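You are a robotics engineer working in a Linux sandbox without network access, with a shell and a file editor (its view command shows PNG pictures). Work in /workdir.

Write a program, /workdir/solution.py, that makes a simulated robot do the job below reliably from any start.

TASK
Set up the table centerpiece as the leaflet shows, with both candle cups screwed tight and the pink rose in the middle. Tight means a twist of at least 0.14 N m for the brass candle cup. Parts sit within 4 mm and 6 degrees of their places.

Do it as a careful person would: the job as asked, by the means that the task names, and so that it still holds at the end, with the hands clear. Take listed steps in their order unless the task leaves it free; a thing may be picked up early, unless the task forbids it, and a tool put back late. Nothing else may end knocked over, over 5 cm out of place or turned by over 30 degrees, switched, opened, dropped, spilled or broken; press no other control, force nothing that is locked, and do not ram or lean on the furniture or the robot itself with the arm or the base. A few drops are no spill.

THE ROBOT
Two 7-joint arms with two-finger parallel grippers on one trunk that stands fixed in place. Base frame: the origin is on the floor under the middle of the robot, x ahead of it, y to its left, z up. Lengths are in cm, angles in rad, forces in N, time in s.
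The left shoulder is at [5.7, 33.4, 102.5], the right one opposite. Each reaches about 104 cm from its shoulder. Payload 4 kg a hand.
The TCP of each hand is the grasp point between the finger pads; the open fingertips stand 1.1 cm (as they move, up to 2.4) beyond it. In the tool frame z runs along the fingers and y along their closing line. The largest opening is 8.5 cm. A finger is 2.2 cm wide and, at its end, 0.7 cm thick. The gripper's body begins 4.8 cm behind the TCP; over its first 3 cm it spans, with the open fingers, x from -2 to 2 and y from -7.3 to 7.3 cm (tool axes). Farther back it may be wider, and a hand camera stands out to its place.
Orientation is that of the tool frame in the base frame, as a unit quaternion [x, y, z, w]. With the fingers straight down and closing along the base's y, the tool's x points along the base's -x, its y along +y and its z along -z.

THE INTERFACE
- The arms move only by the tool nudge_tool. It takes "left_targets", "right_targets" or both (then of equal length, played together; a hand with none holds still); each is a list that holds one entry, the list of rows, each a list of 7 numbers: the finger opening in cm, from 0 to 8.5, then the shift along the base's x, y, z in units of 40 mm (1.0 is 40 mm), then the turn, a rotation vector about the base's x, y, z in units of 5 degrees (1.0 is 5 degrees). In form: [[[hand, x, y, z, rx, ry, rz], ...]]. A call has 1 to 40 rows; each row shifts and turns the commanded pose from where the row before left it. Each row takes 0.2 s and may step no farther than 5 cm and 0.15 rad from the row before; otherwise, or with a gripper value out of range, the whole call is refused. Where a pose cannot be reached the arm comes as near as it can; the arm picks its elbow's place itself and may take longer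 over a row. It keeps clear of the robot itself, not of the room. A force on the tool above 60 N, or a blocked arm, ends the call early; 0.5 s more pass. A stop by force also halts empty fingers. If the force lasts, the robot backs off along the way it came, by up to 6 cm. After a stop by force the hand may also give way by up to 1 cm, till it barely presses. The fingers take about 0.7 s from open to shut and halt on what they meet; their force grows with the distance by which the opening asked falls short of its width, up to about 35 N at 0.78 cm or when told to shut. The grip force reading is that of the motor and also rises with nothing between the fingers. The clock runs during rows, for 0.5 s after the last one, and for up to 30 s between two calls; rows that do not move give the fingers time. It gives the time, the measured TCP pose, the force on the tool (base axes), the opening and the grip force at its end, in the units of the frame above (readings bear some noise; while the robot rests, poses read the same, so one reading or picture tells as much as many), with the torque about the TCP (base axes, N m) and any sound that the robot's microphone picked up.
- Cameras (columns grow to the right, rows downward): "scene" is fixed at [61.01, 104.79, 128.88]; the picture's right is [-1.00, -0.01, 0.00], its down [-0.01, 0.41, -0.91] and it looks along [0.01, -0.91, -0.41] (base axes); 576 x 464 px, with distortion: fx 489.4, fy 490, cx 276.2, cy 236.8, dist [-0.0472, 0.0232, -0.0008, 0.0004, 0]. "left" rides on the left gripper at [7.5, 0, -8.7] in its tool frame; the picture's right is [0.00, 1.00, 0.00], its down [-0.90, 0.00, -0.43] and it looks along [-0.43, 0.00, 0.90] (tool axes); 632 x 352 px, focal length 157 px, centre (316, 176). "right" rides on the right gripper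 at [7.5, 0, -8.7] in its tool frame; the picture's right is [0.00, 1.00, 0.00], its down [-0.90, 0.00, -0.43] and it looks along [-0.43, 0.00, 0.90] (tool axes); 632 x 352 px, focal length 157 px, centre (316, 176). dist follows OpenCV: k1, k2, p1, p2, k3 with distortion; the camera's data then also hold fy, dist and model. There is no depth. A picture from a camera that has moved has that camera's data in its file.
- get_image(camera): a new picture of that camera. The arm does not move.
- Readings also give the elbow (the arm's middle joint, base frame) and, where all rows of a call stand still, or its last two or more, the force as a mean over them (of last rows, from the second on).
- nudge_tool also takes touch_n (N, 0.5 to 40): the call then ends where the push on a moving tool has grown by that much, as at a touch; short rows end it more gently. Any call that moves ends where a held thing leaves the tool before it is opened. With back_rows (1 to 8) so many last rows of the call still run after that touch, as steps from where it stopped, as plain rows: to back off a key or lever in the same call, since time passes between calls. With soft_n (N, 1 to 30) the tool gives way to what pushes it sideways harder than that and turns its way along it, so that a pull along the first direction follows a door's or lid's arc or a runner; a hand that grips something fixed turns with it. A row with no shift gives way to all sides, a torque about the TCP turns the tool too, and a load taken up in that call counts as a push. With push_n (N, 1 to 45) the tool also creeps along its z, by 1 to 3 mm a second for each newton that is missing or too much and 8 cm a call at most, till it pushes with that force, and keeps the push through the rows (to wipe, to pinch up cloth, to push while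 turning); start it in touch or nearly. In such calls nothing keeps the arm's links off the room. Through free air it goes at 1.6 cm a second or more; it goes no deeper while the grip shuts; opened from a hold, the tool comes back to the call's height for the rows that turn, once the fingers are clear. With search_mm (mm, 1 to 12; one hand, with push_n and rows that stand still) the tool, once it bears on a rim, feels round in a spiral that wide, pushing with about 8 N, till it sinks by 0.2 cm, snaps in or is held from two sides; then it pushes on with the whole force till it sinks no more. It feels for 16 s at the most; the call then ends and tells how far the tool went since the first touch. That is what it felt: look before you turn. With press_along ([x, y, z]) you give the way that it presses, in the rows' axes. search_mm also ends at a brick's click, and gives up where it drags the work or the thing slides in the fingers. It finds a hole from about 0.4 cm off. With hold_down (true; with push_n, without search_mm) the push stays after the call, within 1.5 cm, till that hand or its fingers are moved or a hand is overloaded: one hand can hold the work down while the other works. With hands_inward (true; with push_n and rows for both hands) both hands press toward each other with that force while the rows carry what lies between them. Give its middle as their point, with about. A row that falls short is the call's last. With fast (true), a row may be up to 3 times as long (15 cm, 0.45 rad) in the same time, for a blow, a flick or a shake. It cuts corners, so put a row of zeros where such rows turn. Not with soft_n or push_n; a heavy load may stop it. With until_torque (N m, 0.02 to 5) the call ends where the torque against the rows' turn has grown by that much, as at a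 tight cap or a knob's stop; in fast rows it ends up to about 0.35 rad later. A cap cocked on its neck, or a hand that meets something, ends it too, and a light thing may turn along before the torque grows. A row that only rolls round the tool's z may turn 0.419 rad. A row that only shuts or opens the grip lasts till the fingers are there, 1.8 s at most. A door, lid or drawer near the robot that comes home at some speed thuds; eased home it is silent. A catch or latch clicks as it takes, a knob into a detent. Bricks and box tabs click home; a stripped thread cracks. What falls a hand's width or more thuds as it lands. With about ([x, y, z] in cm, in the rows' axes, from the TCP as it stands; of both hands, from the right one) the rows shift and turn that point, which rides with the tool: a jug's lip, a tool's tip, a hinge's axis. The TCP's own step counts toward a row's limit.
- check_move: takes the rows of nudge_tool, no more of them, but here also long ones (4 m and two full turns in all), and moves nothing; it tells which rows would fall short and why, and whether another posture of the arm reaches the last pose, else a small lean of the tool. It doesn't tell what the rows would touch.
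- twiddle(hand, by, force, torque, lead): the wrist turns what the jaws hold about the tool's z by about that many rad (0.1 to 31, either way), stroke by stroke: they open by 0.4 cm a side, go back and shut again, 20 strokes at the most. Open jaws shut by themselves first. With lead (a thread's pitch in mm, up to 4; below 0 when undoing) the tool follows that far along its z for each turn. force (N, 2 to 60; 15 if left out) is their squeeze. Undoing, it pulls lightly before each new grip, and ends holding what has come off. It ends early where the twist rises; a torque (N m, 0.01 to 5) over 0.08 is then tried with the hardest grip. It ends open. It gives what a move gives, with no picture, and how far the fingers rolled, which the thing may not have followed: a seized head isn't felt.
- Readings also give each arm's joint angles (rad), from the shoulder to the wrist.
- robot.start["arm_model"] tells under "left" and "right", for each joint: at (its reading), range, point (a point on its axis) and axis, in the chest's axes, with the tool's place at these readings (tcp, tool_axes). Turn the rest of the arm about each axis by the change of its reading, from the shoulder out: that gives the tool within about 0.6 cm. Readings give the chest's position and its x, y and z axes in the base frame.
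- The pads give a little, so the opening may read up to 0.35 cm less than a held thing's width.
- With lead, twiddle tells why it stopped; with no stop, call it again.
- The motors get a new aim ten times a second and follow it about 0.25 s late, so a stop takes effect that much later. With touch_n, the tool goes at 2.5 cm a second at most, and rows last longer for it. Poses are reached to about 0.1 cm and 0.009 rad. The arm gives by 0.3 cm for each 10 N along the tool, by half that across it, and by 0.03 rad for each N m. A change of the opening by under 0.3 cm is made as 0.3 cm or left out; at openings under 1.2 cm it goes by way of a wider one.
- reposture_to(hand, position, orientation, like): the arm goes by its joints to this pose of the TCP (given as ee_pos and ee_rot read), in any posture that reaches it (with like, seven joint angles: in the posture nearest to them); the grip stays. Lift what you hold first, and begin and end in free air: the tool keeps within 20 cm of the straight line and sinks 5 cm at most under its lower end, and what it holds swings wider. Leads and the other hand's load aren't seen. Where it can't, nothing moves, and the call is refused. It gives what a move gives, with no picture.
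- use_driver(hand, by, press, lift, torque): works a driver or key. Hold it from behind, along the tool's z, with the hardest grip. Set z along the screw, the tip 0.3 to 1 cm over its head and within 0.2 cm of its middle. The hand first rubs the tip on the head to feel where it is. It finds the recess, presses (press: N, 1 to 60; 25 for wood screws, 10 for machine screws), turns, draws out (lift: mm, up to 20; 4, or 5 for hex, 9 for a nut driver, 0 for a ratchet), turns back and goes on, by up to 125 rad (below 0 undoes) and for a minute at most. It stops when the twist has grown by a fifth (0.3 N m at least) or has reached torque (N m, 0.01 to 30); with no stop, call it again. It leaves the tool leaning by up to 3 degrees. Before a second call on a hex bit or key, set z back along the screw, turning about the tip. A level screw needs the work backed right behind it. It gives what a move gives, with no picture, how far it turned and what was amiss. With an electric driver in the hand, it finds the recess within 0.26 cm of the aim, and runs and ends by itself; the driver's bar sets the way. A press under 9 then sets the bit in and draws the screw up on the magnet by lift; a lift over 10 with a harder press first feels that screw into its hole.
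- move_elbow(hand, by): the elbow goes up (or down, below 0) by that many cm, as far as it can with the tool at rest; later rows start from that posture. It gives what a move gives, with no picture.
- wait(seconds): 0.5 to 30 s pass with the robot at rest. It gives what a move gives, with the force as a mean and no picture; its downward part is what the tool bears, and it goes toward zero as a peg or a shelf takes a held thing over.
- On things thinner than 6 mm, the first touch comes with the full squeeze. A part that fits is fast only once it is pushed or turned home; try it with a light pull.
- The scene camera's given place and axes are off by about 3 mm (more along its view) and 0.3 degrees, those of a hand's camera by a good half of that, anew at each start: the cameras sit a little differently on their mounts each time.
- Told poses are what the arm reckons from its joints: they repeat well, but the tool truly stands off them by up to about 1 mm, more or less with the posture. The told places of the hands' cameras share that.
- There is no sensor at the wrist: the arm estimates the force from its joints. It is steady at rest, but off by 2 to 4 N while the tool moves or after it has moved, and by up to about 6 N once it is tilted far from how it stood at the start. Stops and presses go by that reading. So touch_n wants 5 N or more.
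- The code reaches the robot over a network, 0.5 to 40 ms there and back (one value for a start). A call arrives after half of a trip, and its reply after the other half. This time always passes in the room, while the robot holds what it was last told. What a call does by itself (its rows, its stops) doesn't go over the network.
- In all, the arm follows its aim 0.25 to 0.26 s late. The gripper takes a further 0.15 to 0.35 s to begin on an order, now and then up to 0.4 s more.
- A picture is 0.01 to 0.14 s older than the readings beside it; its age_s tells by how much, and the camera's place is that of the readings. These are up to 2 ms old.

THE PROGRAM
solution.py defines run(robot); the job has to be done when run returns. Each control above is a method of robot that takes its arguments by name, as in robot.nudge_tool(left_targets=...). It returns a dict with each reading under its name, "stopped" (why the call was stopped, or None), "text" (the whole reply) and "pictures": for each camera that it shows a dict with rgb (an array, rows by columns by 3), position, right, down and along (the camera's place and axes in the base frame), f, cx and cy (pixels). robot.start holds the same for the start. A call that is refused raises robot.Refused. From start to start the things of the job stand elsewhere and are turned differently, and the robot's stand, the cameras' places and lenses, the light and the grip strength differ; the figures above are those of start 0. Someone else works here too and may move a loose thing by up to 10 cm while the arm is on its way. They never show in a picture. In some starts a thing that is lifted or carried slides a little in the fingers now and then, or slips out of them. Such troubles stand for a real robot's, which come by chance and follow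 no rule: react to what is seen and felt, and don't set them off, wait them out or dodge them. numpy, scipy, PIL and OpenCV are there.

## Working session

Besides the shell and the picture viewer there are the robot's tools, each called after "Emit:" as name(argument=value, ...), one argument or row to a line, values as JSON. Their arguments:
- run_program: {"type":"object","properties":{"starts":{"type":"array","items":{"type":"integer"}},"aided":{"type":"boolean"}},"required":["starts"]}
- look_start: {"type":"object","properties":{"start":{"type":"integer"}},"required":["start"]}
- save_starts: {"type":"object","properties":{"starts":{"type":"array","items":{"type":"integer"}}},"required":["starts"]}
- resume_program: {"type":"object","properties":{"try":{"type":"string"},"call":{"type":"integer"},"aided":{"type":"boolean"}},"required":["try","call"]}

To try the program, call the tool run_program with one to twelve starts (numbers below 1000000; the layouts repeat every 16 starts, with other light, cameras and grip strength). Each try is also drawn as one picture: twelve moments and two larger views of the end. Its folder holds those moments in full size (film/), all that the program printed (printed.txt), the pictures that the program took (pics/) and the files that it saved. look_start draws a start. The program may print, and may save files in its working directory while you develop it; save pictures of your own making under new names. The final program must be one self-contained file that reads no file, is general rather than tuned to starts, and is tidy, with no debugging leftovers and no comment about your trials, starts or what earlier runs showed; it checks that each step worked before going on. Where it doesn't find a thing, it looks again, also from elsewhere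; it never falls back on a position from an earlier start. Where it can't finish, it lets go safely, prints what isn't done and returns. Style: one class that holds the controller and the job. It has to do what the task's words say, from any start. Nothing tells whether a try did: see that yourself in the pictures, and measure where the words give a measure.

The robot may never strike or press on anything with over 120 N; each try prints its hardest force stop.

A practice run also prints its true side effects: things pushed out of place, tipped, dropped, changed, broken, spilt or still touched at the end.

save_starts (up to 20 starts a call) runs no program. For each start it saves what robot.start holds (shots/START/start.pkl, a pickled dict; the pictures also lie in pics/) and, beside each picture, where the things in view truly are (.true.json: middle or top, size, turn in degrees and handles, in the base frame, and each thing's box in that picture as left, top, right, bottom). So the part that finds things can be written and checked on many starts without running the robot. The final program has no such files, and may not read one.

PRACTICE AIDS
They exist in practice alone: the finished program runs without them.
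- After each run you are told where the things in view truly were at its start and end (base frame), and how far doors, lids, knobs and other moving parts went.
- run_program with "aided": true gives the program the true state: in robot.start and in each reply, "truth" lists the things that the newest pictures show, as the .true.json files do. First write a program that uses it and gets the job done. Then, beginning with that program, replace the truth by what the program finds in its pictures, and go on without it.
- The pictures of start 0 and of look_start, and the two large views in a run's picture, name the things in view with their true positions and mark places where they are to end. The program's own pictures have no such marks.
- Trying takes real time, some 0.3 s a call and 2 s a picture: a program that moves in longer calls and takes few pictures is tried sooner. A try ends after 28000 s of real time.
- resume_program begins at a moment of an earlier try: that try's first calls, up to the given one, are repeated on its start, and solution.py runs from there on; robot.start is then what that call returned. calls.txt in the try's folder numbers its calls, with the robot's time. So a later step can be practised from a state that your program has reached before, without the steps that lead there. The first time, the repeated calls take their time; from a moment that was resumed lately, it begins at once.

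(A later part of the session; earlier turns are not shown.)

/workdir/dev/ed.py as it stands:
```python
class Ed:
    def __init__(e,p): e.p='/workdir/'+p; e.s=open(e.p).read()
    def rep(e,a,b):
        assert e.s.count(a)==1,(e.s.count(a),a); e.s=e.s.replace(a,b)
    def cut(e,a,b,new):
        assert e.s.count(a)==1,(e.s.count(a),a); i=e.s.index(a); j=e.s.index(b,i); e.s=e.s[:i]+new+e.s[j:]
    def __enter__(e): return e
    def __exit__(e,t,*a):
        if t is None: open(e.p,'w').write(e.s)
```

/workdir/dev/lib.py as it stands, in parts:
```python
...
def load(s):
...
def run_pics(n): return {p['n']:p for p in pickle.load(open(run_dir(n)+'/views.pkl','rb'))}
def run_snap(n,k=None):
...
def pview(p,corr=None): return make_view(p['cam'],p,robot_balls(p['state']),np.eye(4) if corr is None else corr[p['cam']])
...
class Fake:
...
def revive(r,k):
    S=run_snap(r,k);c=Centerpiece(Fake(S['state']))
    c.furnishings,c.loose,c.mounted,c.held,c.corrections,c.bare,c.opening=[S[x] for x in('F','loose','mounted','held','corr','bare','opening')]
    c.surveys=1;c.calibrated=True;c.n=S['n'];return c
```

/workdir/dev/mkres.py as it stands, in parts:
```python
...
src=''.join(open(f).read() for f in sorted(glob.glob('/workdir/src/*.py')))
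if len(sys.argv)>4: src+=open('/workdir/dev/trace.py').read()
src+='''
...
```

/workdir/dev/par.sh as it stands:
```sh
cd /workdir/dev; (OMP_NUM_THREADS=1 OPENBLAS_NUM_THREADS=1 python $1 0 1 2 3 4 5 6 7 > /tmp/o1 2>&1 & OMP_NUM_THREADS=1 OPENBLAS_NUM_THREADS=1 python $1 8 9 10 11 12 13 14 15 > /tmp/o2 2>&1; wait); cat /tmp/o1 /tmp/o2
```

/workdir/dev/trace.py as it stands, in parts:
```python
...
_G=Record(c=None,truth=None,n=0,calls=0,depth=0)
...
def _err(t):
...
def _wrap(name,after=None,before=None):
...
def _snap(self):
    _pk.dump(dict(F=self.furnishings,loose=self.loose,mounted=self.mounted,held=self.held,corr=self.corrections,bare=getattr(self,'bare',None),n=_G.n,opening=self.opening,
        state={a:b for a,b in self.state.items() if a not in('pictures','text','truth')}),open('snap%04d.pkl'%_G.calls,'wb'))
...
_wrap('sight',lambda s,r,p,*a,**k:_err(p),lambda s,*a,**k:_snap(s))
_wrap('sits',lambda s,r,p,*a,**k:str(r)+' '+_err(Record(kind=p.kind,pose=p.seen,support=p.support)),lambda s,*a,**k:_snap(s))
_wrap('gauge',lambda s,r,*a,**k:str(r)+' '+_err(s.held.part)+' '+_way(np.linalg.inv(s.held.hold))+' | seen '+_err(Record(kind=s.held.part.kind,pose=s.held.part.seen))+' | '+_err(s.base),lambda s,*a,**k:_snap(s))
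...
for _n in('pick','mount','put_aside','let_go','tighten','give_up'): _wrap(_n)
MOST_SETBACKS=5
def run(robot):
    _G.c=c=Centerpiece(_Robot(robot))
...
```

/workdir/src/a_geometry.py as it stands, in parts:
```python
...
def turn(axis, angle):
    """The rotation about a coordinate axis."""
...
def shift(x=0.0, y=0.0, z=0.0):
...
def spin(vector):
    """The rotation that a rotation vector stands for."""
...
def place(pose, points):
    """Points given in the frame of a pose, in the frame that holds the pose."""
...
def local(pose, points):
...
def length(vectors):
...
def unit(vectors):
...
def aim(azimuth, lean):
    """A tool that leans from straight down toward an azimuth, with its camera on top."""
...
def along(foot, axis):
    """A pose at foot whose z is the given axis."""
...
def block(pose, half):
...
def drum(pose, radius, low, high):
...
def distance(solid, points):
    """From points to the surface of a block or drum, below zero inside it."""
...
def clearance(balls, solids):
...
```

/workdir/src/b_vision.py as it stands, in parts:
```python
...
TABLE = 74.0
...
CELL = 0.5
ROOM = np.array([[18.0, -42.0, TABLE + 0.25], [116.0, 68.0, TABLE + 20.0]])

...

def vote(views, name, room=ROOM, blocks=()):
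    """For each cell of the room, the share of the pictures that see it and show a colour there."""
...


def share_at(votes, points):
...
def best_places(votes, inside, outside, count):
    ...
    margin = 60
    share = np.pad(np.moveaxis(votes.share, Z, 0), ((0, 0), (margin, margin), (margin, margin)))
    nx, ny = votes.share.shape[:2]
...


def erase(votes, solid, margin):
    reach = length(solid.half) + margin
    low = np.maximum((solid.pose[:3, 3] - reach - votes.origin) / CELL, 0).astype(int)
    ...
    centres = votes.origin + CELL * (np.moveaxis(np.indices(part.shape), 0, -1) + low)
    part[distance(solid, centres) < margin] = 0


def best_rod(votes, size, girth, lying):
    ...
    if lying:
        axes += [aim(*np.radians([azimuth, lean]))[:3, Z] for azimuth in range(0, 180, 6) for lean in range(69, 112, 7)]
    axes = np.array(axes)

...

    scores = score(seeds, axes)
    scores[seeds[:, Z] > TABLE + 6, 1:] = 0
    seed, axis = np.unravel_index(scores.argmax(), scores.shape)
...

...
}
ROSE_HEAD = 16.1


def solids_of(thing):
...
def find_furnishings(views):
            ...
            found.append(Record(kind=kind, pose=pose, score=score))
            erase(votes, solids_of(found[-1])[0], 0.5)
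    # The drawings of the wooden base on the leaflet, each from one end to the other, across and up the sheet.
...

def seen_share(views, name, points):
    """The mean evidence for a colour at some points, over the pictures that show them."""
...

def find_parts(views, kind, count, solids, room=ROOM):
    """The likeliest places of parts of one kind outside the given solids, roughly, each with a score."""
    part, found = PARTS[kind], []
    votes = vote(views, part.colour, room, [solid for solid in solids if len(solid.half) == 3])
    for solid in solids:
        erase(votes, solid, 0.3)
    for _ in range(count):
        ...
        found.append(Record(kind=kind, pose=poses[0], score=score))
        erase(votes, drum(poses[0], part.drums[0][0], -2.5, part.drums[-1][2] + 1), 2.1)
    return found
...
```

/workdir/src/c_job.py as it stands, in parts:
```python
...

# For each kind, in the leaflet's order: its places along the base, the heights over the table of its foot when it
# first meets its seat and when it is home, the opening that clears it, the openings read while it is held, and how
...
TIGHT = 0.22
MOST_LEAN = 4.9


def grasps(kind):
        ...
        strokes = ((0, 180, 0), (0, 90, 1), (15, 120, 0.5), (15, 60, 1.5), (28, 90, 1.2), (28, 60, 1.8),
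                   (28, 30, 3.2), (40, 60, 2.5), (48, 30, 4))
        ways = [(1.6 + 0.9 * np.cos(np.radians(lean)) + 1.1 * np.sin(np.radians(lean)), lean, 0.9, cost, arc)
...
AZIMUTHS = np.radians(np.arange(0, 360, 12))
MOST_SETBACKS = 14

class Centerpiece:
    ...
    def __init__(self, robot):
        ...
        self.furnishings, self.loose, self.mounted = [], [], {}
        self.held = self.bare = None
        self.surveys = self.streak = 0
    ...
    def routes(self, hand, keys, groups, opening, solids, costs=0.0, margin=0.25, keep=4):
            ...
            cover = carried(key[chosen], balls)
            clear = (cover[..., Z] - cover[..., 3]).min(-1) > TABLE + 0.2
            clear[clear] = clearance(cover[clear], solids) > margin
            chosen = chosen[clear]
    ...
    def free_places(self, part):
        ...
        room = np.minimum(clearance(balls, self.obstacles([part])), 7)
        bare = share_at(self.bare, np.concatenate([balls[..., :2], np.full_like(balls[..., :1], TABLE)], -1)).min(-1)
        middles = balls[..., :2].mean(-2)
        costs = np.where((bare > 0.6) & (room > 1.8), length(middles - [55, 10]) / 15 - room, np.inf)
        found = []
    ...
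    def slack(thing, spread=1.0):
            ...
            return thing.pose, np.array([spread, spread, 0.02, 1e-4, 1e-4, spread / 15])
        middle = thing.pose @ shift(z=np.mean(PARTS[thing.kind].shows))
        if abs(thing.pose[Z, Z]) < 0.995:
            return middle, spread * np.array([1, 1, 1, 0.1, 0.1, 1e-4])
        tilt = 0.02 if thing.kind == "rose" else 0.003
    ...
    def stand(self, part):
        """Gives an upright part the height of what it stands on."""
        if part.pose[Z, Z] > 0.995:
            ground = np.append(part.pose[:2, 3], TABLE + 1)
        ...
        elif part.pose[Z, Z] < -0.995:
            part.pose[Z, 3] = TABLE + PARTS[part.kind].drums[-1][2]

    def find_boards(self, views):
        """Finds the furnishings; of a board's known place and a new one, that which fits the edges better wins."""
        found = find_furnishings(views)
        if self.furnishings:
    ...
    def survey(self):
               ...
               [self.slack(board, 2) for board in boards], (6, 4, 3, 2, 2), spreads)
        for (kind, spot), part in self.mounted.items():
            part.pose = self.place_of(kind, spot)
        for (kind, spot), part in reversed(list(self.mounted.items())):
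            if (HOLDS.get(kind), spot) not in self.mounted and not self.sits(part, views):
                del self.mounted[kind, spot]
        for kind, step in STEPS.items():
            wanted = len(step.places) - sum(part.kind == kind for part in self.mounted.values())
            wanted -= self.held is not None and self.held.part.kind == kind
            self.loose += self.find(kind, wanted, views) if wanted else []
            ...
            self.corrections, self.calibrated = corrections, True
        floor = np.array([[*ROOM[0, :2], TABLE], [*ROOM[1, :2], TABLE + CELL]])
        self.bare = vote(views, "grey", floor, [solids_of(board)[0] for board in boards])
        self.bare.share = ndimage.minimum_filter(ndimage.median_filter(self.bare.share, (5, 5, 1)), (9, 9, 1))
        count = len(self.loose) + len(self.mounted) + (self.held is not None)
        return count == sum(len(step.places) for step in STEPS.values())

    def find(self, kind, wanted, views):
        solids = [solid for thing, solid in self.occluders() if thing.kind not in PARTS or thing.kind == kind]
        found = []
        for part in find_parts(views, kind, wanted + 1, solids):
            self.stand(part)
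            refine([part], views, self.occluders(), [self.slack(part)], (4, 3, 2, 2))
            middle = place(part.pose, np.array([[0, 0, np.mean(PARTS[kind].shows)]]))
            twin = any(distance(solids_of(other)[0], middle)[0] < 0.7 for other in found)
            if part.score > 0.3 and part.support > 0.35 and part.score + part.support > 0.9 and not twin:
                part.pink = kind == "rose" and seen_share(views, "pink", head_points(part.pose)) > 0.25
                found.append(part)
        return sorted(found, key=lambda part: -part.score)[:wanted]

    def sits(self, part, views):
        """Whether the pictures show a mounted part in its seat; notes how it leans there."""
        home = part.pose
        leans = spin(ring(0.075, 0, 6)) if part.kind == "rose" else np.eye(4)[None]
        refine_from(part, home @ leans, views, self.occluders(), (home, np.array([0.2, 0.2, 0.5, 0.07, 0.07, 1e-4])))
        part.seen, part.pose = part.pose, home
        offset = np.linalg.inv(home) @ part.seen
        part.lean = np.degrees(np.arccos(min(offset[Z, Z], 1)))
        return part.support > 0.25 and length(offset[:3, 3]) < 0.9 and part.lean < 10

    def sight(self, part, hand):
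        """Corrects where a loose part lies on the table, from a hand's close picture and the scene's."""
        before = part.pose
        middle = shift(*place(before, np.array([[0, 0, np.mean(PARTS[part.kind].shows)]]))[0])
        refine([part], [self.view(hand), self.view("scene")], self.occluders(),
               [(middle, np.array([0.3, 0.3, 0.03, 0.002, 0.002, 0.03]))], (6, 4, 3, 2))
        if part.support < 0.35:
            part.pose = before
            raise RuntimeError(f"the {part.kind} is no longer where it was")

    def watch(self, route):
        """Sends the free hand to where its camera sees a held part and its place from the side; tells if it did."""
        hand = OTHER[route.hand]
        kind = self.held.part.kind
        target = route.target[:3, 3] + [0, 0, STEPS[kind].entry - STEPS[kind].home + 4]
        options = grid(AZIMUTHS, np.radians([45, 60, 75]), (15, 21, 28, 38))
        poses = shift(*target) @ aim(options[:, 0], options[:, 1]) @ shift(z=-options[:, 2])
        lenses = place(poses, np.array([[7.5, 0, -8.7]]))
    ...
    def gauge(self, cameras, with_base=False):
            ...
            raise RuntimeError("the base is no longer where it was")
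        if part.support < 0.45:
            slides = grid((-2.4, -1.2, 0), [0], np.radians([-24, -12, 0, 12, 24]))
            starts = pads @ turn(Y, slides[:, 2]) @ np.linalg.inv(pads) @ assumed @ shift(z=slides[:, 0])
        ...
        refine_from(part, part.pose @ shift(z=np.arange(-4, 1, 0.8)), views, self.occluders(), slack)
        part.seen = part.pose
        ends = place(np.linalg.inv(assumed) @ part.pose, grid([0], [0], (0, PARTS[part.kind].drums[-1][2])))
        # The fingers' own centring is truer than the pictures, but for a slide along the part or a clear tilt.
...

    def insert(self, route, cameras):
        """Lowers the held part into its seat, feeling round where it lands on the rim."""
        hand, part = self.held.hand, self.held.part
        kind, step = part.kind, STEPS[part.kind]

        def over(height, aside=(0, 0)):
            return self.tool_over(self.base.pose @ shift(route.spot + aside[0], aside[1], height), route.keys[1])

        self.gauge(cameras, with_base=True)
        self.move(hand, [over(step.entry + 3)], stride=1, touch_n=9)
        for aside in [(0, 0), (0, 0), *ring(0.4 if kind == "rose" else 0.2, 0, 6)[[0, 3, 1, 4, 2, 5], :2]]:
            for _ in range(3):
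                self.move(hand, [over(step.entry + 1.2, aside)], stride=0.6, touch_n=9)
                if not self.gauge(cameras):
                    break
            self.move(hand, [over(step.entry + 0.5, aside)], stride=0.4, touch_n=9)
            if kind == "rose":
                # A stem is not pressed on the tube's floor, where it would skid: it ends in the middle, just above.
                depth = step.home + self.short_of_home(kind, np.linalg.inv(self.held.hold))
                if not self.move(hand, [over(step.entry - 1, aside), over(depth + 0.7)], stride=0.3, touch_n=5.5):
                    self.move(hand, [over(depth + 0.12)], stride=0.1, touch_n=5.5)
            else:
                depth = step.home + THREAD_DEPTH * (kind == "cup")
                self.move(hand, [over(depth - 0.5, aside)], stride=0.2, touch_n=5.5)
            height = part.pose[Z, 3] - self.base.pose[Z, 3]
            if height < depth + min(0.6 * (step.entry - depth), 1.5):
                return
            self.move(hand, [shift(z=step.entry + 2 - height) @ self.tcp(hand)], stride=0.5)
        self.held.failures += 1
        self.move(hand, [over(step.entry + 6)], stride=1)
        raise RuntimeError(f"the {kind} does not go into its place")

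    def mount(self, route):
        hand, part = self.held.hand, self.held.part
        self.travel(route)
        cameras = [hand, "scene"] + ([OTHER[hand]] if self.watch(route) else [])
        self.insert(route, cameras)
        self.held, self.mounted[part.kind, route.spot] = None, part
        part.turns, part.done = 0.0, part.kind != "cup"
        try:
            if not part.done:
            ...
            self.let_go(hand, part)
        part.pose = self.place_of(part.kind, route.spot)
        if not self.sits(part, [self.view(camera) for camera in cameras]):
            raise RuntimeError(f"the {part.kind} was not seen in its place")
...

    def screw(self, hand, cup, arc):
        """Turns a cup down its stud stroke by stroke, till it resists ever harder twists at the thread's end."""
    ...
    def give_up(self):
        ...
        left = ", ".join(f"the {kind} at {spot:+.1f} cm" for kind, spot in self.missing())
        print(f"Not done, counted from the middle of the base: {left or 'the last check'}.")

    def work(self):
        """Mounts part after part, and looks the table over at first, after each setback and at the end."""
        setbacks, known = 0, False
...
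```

```bash
cd /workdir; head -3 runs/035_start10/printed.txt | cut -c1-300; for r in runs/031_*; do grep -B1 '> screw' $r/log.txt | grep touch_n | awk '{printf "%s ", $0 ~ /stopped/ ? "s" : "n"}'; done; echo; cd dev; python - <<'E'
from lib import *
import re
# height of the cup's foot over the base when the first descent stopped (by the hold from the pick, by the gauge), lateral error
for d in sorted(glob.glob('/workdir/runs/031*')+glob.glob('/workdir/runs/027*')):
    L=open(d+'/log.txt').read().split('\n');out=[]
    for i,l in enumerate(L):
        if '> mount' in l and 'cup@' in ''.join(L[i:i+20]):
            j=next(x for x in range(i,len(L)) if '> screw' in L[x] or '! mount' in L[x] or x==len(L)-1)
            g=[x for x in range(i,j) if '< gauge' in L[x] and 'cup@' in L[x][:50]]
            if not g: continue
            s=[x for x in range(i,j) if "'touch_n': 5.5" in L[x]]
            if not s: continue
            g=[x for x in g if x<s[0]][-1]
            cz=float(re.search(r'cup@\[([^]]*)\]',L[g])[1].split()[2]);e=np.array(re.search(r'ERR\[([^]]*)\]',L[g])[1].split(),float);be=np.array(re.findall(r'ERR\[([^]]*)\]',L[g])[-1].split(),float)
            tz=lambda l:float(re.search(r'\[([^]]*)\] w',l)[1].split()[2])
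            t0=tz([x for x in L[:g] if ' . ' in x and 'touch_n' in x][-1]);foot=cz-1.85+tz(L[s[0]])-t0-77.6
            out.append('n%d est%.2f true%.2f lat%.2f'%(len(s),foot,foot-e[2],length((e-be)[:2])))
    print(d[-11:],' | '.join(out))
E
```

```text
ref 77.48955531889249 [-1.6, -1.8, 1.6] [([73.6, 21.1, 79.5], 0, 110.0), ([64.3, 12.0, 76.2], 0, -135.0)]
(0, 0) touch [75.32 23.   77.88] [0.0, -2.1, -0.1] [([75.3, 23.0, 79.8], 0, 109.0), ([64.3, 12.0, 76.2], 0, -135.0)]
   search 17.2s [74.94 23.21 77.77] [1.3, -12.2, 8.6] [([75.0, 23.2, 79.8], 0, 101.0), ([64.2, 12.1, 76.3], 0, -134.0)] None ['the left tool went since the first touch: [-0.4, 0.24, -0.09]']
s s n s s s s s s s s s s s s s s s s s s 
/027_start0 n1 est0.41 true0.34 lat0.04 | n1 est0.43 true0.34 lat0.01
/027_start1 n2 est0.72 true0.69 lat0.02 | n1 est0.42 true0.37 lat0.19
/027_start2 n1 est0.44 true0.42 lat0.04 | n1 est0.37 true0.41 lat0.09
/027_start4 n1 est0.42 true0.40 lat0.04 | n1 est0.37 true0.40 lat0.01
/027_start5 n1 est0.43 true0.37 lat0.21 | n1 est0.44 true0.43 lat0.08
/027_start7 n3 est0.70 true0.68 lat0.08 | n1 est0.39 true0.41 lat0.03
031_start10 n3 est0.77 true0.87 lat0.40 | n8 est3.45 true3.34 lat0.10 | n8 est1.08 true1.00 lat0.08 | n5 est0.96 true0.75 lat0.01 | n2 est0.71 true0.37 lat0.22
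031_start11 n1 est0.63 true0.34 lat0.13 | n4 est0.86 true0.80 lat0.18
031_start12 n1 est0.37 true0.32 lat0.12
031_start13 n2 est0.74 true0.57 lat0.20 | n2 est0.84 true0.70 lat0.13
031_start14 n2 est0.70 true0.51 lat0.21 | n1 est0.40 true0.44 lat0.11
031_start15 n1 est0.63 true0.38 lat0.09 | n1 est0.41 true0.39 lat0.02
/031_start3 n1 est0.55 true0.41 lat0.09 | n2 est0.72 true0.71 lat0.07
/031_start6 n1 est0.40 true0.41 lat0.09 | n1 est0.53 true0.39 lat0.01
/031_start8 n2 est0.70 true0.68 lat0.18 | n2 est0.95 true0.88 lat0.09
/031_start9 n1 est0.53 true0.34 lat0.13 | n1 est0.43 true0.37 lat0.08
```

```bash
cd /workdir/dev; python - <<'E'
from ed import Ed
with Ed('src/b_vision.py') as e:
    e.rep('ROOM = np.array([[18.0, -42.0, TABLE + 0.25], [116.0, 68.0, TABLE + 20.0]])','ROOM = np.array([[18.0, -42.0, TABLE - 3.75], [116.0, 68.0, TABLE + 20.0]])')
    e.rep('def vote(views, name, room=ROOM, blocks=()):','def vote(views, name, blocks=(), room=ROOM):')
    e.rep('((0, 0), (margin, margin), (margin, margin)))','((0, 0), (margin, margin), (margin, margin)), "edge")')
    e.rep('def erase(votes, solid, margin):\n','def fill(votes, solid, margin, share=0.0):\n')
    e.rep('    part[distance(solid, centres) < margin] = 0\n','    part[distance(solid, centres) < margin] = share\n')
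    e.rep('erase(votes, solids_of(found[-1])[0], 0.5)','fill(votes, solids_of(found[-1])[0], 0.5)')
    e.rep('        erase(votes, solid, 0.3)','        fill(votes, solid, 0.3)')
    e.rep('        erase(votes, drum(','        fill(votes, drum(')
    e.rep('''        axes += [aim(*np.radians([azimuth, lean]))[:3, Z] for azimuth in range(0, 180, 6) for lean in range(69, 112, 7)]
''','''        axes += [aim(*np.radians([heading, lean]))[:3, Z] for heading in range(0, 180, 6) for lean in range(55, 126, 7)]
''')
    e.rep('seeds[:, Z] > TABLE + 6, 1:','seeds[:, Z] > TABLE + 7, 1:')
    e.rep('''def seen_share(views''','''def find_table(views, boards):
    """The table top as a block, from the corner that it turns toward the robot."""
    votes = vote(views, "grey", boards, np.array([[10.0, -45.0, TABLE], [80.0, 45.0, TABLE]]))
    for board in boards:
        fill(votes, board, 0.5, 0.8)
    inside, outside = (grid(np.arange(2, 29, 2), side * np.array([0.4, 0.9, 1.5]), [0]) for side in (1, -1))
    corner, _ = best_places(votes, *(np.vstack([edge, edge[:, [Y, X, Z]]]) for edge in (inside, outside)), 1)[0]
    return block(corner @ shift(59.5, 59.5, -2.5), (60, 60, 2.5))


def seen_share(views''')
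    e.rep('def find_parts(views, kind, count, solids, room=ROOM):','def find_parts(views, kind, count, solids):')
    e.rep('votes = vote(views, part.colour, room, [solid','votes = vote(views, part.colour, [solid')
with Ed('src/c_job.py') as e:
    e.cut('# For each kind, in the leaflet','HOLDS = ','''# For each kind, in the leaflet's order: its places along the base; the heights over the table of its foot when it
# first meets its seat, below which it counts as in, and when it is home; the opening that clears it; the openings
# read while it is held; how far off it has to look in the fingers for the pictures to be believed; and how far
# aside it is tried when it lands on the rim.
STEPS = {
    "cup": Record(places=STUDS, entry=4.5, sunk=4.25, home=BOARD, opening=4.8, widths=(2.5, 3.4), play=0.45, miss=0.35),
    "tube": Record(places=HOLES, entry=BOARD, sunk=2.6, home=1.2, opening=4, widths=(1.7, 2.5), play=0.3, miss=0.2),
    "candle": Record(places=STUDS, entry=7.3, sunk=6.4, home=5.1, opening=3.8, widths=(1.1, 2.4), play=0.18, miss=0.2),
    "rose": Record(places=HOLES, entry=10.0, sunk=6.5, home=1.8, opening=3, widths=(0.12, 0.9), play=0, miss=0.4),
}
''')
    e.rep('MOST_LEAN = 4.9\n','# How a rose is leant toward the rim of its tube before it is let go, and the most that it may lean there (degrees).\nSET_LEAN, MOST_LEAN = 2.6, 5.3\n')
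    e.rep('(28, 30, 3.2), (40, 60, 2.5), (48, 30, 4))','(28, 30, 3.2), (40, 60, 2.5), (48, 30, 4), (62, 30, 7), (76, 30, 9))')
    e.rep('self.held = self.bare = None','self.held = self.table = None')
    e.rep('''            clear = (cover[..., Z] - cover[..., 3]).min(-1) > TABLE + 0.2
''','''            clear = (cover[..., Z] - cover[..., 3]).min(-1) > TABLE - 3
            clear[clear] = clearance(cover[clear], [self.table]) > 0.2
''')
    e.rep('self.held = self.table = None','self.held, self.table = None, block(shift(70, 15, TABLE - 2.5), (60, 80, 2.5))')
    e.rep('''        bare = share_at(self.bare, np.concatenate([balls[..., :2], np.full_like(balls[..., :1], TABLE)], -1)).min(-1)
''','''        overhang = (np.abs(local(self.table.pose, balls[..., :3])) - self.table.half)[..., :2].max((-1, -2))
''')
    e.rep('np.where((bare > 0.6) & (room > 1.8)','np.where((overhang < -3) & (room > 1.8)')
    e.cut('        floor = np.array([[*ROOM','        count = len(self.loose)','')
    e.rep('''        for (kind, spot), part in self.mounted.items():
            part.pose = self.place_of(kind, spot)
        for (kind, spot), part in reversed(list(self.mounted.items())):
            if (HOLDS.get(kind), spot) not in self.mounted and not self.sits(part, views):
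                del self.mounted[kind, spot]
        for kind, step in STEPS.items():
            wanted = len(step.places) - sum(part.kind == kind for part in self.mounted.values())
''','''        self.table = find_table(views, [solids_of(board)[0] for board in boards])
        for (kind, spot), part in self.mounted.items():
            part.pose = self.place_of(kind, spot)
        for kind, spot in reversed(list(self.mounted)):
            if (HOLDS.get(kind), spot) not in self.mounted and not self.sits(kind, spot, views):
                del self.mounted[kind, spot]
        for kind, step in STEPS.items():
            wanted = len(step.places) - sum(thing.kind == kind for thing in self.standing())
''')
    e.cut('    def find(self, kind','    def sight(self','''    def find(self, kind, wanted, views):
        """Up to a number of loose parts of one kind that the pictures bear out."""
        solids = [solid for thing, solid in self.occluders() if thing.kind not in PARTS or thing.kind == kind]
        found = []
        for part in find_parts(views, kind, wanted + 1, solids + [block(shift(z=-0.6) @ self.table.pose, self.table.half)]):
            self.stand(part)
            refine([part], views, self.occluders(), [self.slack(part)], (4, 3, 2, 2))
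            if len(found) < wanted:
                self.orient(part, views)
            twin = any(distance(solids_of(other)[0], middle_of(part)[:3, 3]) < 0.7 for other in found)
            if part.score > 0.3 and part.support > 0.35 and part.score + part.support > 0.9 and not twin:
                part.pink = kind == "rose" and seen_share(views, "pink", head_points(part.pose)) > 0.25
                found.append(part)
        return sorted(found, key=lambda part: -part.score)[:wanted]

    def orient(self, part, views):
        """Settles which way round a fallen part lies."""
        middle = middle_of(part)
        if part.kind == "cup" and part.support < 0.6:
            tips = grid(AZIMUTHS[::2], np.radians(CUP_TIPS), [0])
            starts = middle @ turn(Z, tips[:, 0]) @ turn(Y, tips[:, 1]) @ np.linalg.inv(middle) @ part.pose
            slack = (middle, np.array([1, 1, 1, 0.1, 0.1, 0.1]))
            refine_from(part, [part.pose, *starts], views, self.occluders(), slack)
        elif part.kind in ("tube", "candle") and part.pose[Z, Z] < 0.9:
            reverse = part.pose @ shift(z=PARTS[part.kind].drums[0][2]) @ turn(Y, np.pi)
            if part.kind == "candle":
                slides = shift(z=np.arange(-3, 3.1, 1.5))
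                refine_from(part, [*part.pose @ slides, *reverse @ slides], views, self.occluders(), self.slack(part))
            elif end_shade(views, reverse) > end_shade(views, part.pose):
                part.pose = reverse

    def sits(self, kind, spot, views):
        """Whether the pictures show a mounted part in its seat; a rose that leans too far counts as loose again."""
        part, home = self.mounted[kind, spot], self.place_of(kind, spot)
        rim = shift(z=STEPS[kind].entry - STEPS[kind].home)
        leans = spin(ring(0.075, 0, 6)) if kind == "rose" else np.eye(4)[None]
        slack = (home @ rim, np.array([0.5, 0.5, 0.2, 0.1, 0.1, 1e-4]))
        refine_from(part, home @ leans, views, self.occluders(), slack)
        offset = np.linalg.inv(home @ rim) @ part.pose @ rim
        lean = np.degrees(np.arccos(min(offset[Z, Z], 1)))
        seated = part.support > 0.25 and length(offset[:3, 3]) < 1.0 and lean < 10
        if seated and kind == "rose" and lean > MOST_LEAN and self.resets[spot] < MOST_RESETS:
            self.resets[spot] += 1
            self.loose.append(self.mounted.pop((kind, spot)))
        else:
            part.pose = home
        return seated

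''')
    e.rep('MOST_SETBACKS = 14','MOST_SETBACKS, MOST_RESETS = 14, 5')
    e.rep('''        middle = thing.pose @ shift(z=np.mean(PARTS[thing.kind].shows))
        if abs(thing.pose[Z, Z]) < 0.995:
''','''        middle, head = middle_of(thing), thing.pose @ shift(z=ROSE_HEAD)
        if abs(thing.pose[Z, Z]) < 0.995:
            if thing.kind == "rose" and head[Z, 3] < TABLE + HEAD_RADIUS + 0.2:
                return shift(*head[:3, 3]), spread * np.array([1, 1, 0.005, 0.1, 0.1, 0.1])
''')
    e.rep('''        """Gives an upright part the height of what it stands on."""
        if part.pose[Z, Z] > 0.995:''','''        """Gives an upright part, or the head of a lying rose, the height of what it rests on."""
        head = (part.pose @ shift(z=ROSE_HEAD))[:3, 3]
        if part.pose[Z, Z] > 0.995:''')
    e.rep('''            part.pose[Z, 3] = TABLE + PARTS[part.kind].drums[-1][2]
''','''            part.pose[Z, 3] = TABLE + PARTS[part.kind].drums[-1][2]
        elif part.kind == "rose" and head[Z] < TABLE + HEAD_RADIUS + 1.3:
            head[Z] = TABLE + HEAD_RADIUS
            part.pose = along(head, head - middle_of(part)[:3, 3]) @ shift(z=-ROSE_HEAD)
''')
    e.rep('''        middle = shift(*place(before, np.array([[0, 0, np.mean(PARTS[part.kind].shows)]]))[0])
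        refine([part], [self.view(hand), self.view("scene")], self.occluders(),
               [(middle, np.array([0.3, 0.3, 0.03, 0.002, 0.002, 0.03]))], (6, 4, 3, 2))
''','''        slack = (shift(*middle_of(part)[:3, 3]), np.array([0.3, 0.3, 0.03, 0.002, 0.002, 0.03]))
        refine([part], [self.view(hand), self.view("scene")], self.occluders(), [slack], (6, 4, 3, 2))
''')
    e.cut('        if part.support < 0.45:\n            slides','        part.seen = part.pose\n','''

''' [:0]+'''
        def retry(starts):
            held = np.linalg.inv(starts)[:, Z] @ pads[:, 3] < PARTS[part.kind].drums[0][2] + 0.3
            refine_from(part, [part.pose, *starts[held]], views, self.occluders(), slack)

        if part.support < 0.5:
            slides = grid((-1.5, 0), (-0.8, 0, 0.8), np.radians(np.arange(-21, 22, 7)))
            moves = pads @ shift(z=slides[:, 1]) @ turn(Y, slides[:, 2]) @ np.linalg.inv(pads)
            retry(moves @ assumed @ shift(z=slides[:, 0]))
        # A slide along the part shows only at its ends, so that several are tried.
        retry(part.pose @ shift(z=np.arange(-4, 0, 0.8)))
''')
    e.cut('    def insert(self, route','    def mount(self','''    def insert(self, route, cameras):
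        """Lowers the held part into its seat, trying round about where it lands on the rim."""
        hand, part = self.held.hand, self.held.part
        kind, step = part.kind, STEPS[part.kind]
        ahead = unit(route.keys[1][:3, Z] * [1, 1, 0])

        def over(height, aside=(0, 0, 0), lean=0.0):
            seat = shift(*aside) @ self.base.pose @ shift(route.spot, 0, height)
            return self.tool_over(along(seat[:3, 3], np.tan(np.radians(lean)) * ahead + [0, 0, 1]), route.keys[1])

        self.gauge(cameras, with_base=True)
        self.move(hand, [over(step.entry + 3)], stride=1, touch_n=9)
        for aside in [np.zeros(3), np.zeros(3), *ring(step.miss, 0, 6)[[0, 3, 1, 4, 2, 5]]]:
            for _ in range(3):
                self.move(hand, [over(step.entry + 1.2, aside)], stride=0.6, touch_n=9)
                if not self.gauge(cameras):
                    break
            if kind == "cup":
                # The drop onto the thread is too small to be seen, so the stud's top is felt first, beside the bore.
                beside = 0.75 * unit(route.keys[1][:3, Y] * [1, 1, 0])
                self.move(hand, [over(step.entry + 0.7, beside), over(step.entry - 1, beside)], stride=0.15, touch_n=9)
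                error = part.pose[Z, 3] - self.base.pose[Z, 3] - step.entry
                self.held.hold = np.linalg.inv(self.tcp(hand)) @ shift(z=-error) @ part.pose
                self.move(hand, [over(step.entry + 0.5, beside)], stride=0.4)
            self.move(hand, [over(step.entry + 0.5, aside)], stride=0.4, touch_n=9)
            if kind != "rose":
                self.move(hand, [over(step.home - 0.6, aside)], stride=0.15, touch_n=9 if kind == "cup" else 7)
            else:
                # A rose that topples onto the rim kicks its foot aside, so it is leant toward the rim beforehand.
                depth = step.home + self.short_of_home(kind, np.linalg.inv(self.held.hold))
                keys = [over(step.entry - 1, aside), over(depth + 2), over(depth + 0.7, 0.05 * ahead, SET_LEAN)]
                if not self.move(hand, keys, stride=0.3, touch_n=6):
                    self.move(hand, [over(depth + 0.1, 0.05 * ahead, SET_LEAN)], stride=0.1, touch_n=6)
            height = part.pose[Z, 3] - self.base.pose[Z, 3]
            if height < step.sunk:
                return
            self.move(hand, [shift(z=step.entry + 2 - height) @ self.tcp(hand)], stride=0.5)
        self.held.failures += 1
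        self.move(hand, [over(step.entry + 6)], stride=1)
        raise RuntimeError(f"the {kind} does not go into its place")

''')
    e.cut('''        part.pose = self.place_of(part.kind, route.spot)
        if not self.sits''','    def screw(self','''        if not self.sits(part.kind, route.spot, [self.view(camera) for camera in cameras]):
            raise RuntimeError(f"the {part.kind} was not seen in its place")

''')
    e.rep('''        print(f"Not done, counted from the middle of the base: {left or 'the last check'}.")
''','''        print(f"Not done, counted from the middle of the base: {left or 'the last check'}.")
        if self.held:
            print(f"The {self.held.hand} hand still holds a {self.held.part.kind}, for want of a safe place for it.")
''')
with Ed('src/b_vision.py') as e:
    e.rep('''ROSE_HEAD = 16.1

''','''ROSE_HEAD, HEAD_RADIUS = 16.1, 1.97
# How far a fallen cup is tipped when it rests on its flange and its foot or its mouth (degrees).
CUP_TIPS = (41, 113)


def middle_of(part):
    return part.pose @ shift(z=np.mean(PARTS[part.kind].shows))

''')
    e.rep('''def find_parts(''','''def end_shade(views, pose):
    """How dark the foot of a tube looks; its closed end is darker than its mouth."""
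    return seen_share(views, "dark", place(pose, lathe((0.9, 0.15), (0.5, 0.4), (0.9, 0.6))))


def find_parts(''')
with Ed('dev/trace.py') as e:
    e.rep("bare=getattr(self,'bare',None)","table=self.table")
    e.rep("_wrap('sits',lambda s,r,p,*a,**k:str(r)+' '+_err(Record(kind=p.kind,pose=p.seen,support=p.support)),lambda s,*a,**k:_snap(s))",
"""_rf=refine_from
def refine_from(thing,*a):
    _rf(thing,*a); _G.fit=Record(kind=thing.kind,pose=thing.pose,support=thing.support)
_wrap('sits',lambda s,r,kd,sp,*a,**k:str(r)+' '+_err(_G.fit)+(' RESET' if (kd,sp) not in s.mounted else ''),lambda s,*a,**k:_snap(s))""")
    e.rep("MOST_SETBACKS=5\n","MOST_SETBACKS=7\n")
with Ed('dev/lib.py') as e:
    e.rep("c.furnishings,c.loose,c.mounted,c.held,c.corrections,c.bare,c.opening=[S[x] for x in('F','loose','mounted','held','corr','bare','opening')]","c.furnishings,c.loose,c.mounted,c.held,c.corrections,c.opening=[S[x] for x in('F','loose','mounted','held','corr','opening')];c.table=S.get('table',c.table)")
E
cat > t17.py <<'E'
# replays surveys: of the saved tours (numbers) or of runs (run:call), against the truth
from lib import *
import re
NM={'cup':'cup','tube':'tube','candle':'taper','rose':'silk','base':'base','rack':'holder'};MID={'cup':1.85,'tube':4.4,'candle':7.5,'rose':8.8,'base':2.25,'rack':1.8}
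def setup(a):
    if ':' not in a:
        st=pickle.load(open(f'/workdir/shots/{a}/start.pkl','rb'));c=Centerpiece(Fake(st));V,T=load(int(a));V=V[1:]
    else:
        r,k=a.split(':');k=int(k);P=run_pics(r);S=run_snap(r,k);ns=[S['n']]
        while ns[-1]>1 and P[ns[-1]-1]['cam']!='scene' and P[ns[-1]-1]['state']['time']!=P.get(ns[-1]-2,{'state':{'time':-1}})['state']['time']: ns.append(ns[-1]-1)
        first=ns[-1]==1
        if first: c=Centerpiece(Fake(S['state']))
        else: c=revive(r,k)
        V=[pview(P[n],c.corrections) for n in ns[::-1]];T=[u for n in ns for u in P[n]['truth'] or []]
    c.tour=lambda:V
    return c,V,T
def err(t,T):
    m=place(t.pose,np.array([[0,0,MID[t.kind]]]))[0];u=min([u for u in T if NM[t.kind] in u['name']],key=lambda u:length(m-u['centre']))
    return m-u['centre'],np.degrees(np.arccos(np.clip(t.pose[2,2],-1,1)))-u['tilt'],u
if __name__=='__main__':
  for a in sys.argv[1:]:
    c,V,T=setup(a);t0=time.time();ok=c.survey();out=[]
    for t in c.furnishings[:3]+c.loose:
        e,dt,u=err(t,T)
        if length(e)>.3 or abs(dt)>2 or t.support<.5 or (u['tilt']>10 and t.kind!='rose'): out.append('%s%s t%d e%s %.1f sc%.2f su%.2f'%(t.kind,u['centre'],u['tilt'],e,dt,t.score,t.support))
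    k=c.table.pose@shift(-60,-60,0)
    print(a,ok,'%.0fs'%(time.time()-t0),'corner',k[:2,3],'%.0f'%np.degrees(np.arctan2(k[1,0],k[0,0])),' | '.join(out),flush=True)
    if ':' not in a: pickle.dump((c.furnishings,c.loose,c.table),open(f'/workdir/data/fit{a}.pkl','wb'))
E
sh par.sh t17.py
```

```text
0 True 10s corner [28.29 10.5 ] -45 
1 True 10s corner [24.79 -0.  ] -45 
2 True 10s corner [24.79 14.  ] -45 
3 True 11s corner [21.29  3.5 ] -45 
4 True 10s corner [21.29 17.5 ] -45 
5 True 10s corner [17.79 14.  ] -45 
6 True 10s corner [24.79 -0.  ] -45 
7 True 11s corner [17.79 14.  ] -45 
8 True 11s corner [21.29 -3.5 ] -45 
9 True 10s corner [28.29  3.5 ] -45 
10 True 10s corner [21.29  3.5 ] -45 
11 True 10s corner [21.29  3.5 ] -45 
12 True 10s corner [21.29 -3.5 ] -45 
13 True 10s corner [21.29  3.5 ] -45 
14 True 10s corner [24.79 -0.  ] -45 
15 True 10s corner [24.79 -0.  ] -45 
```

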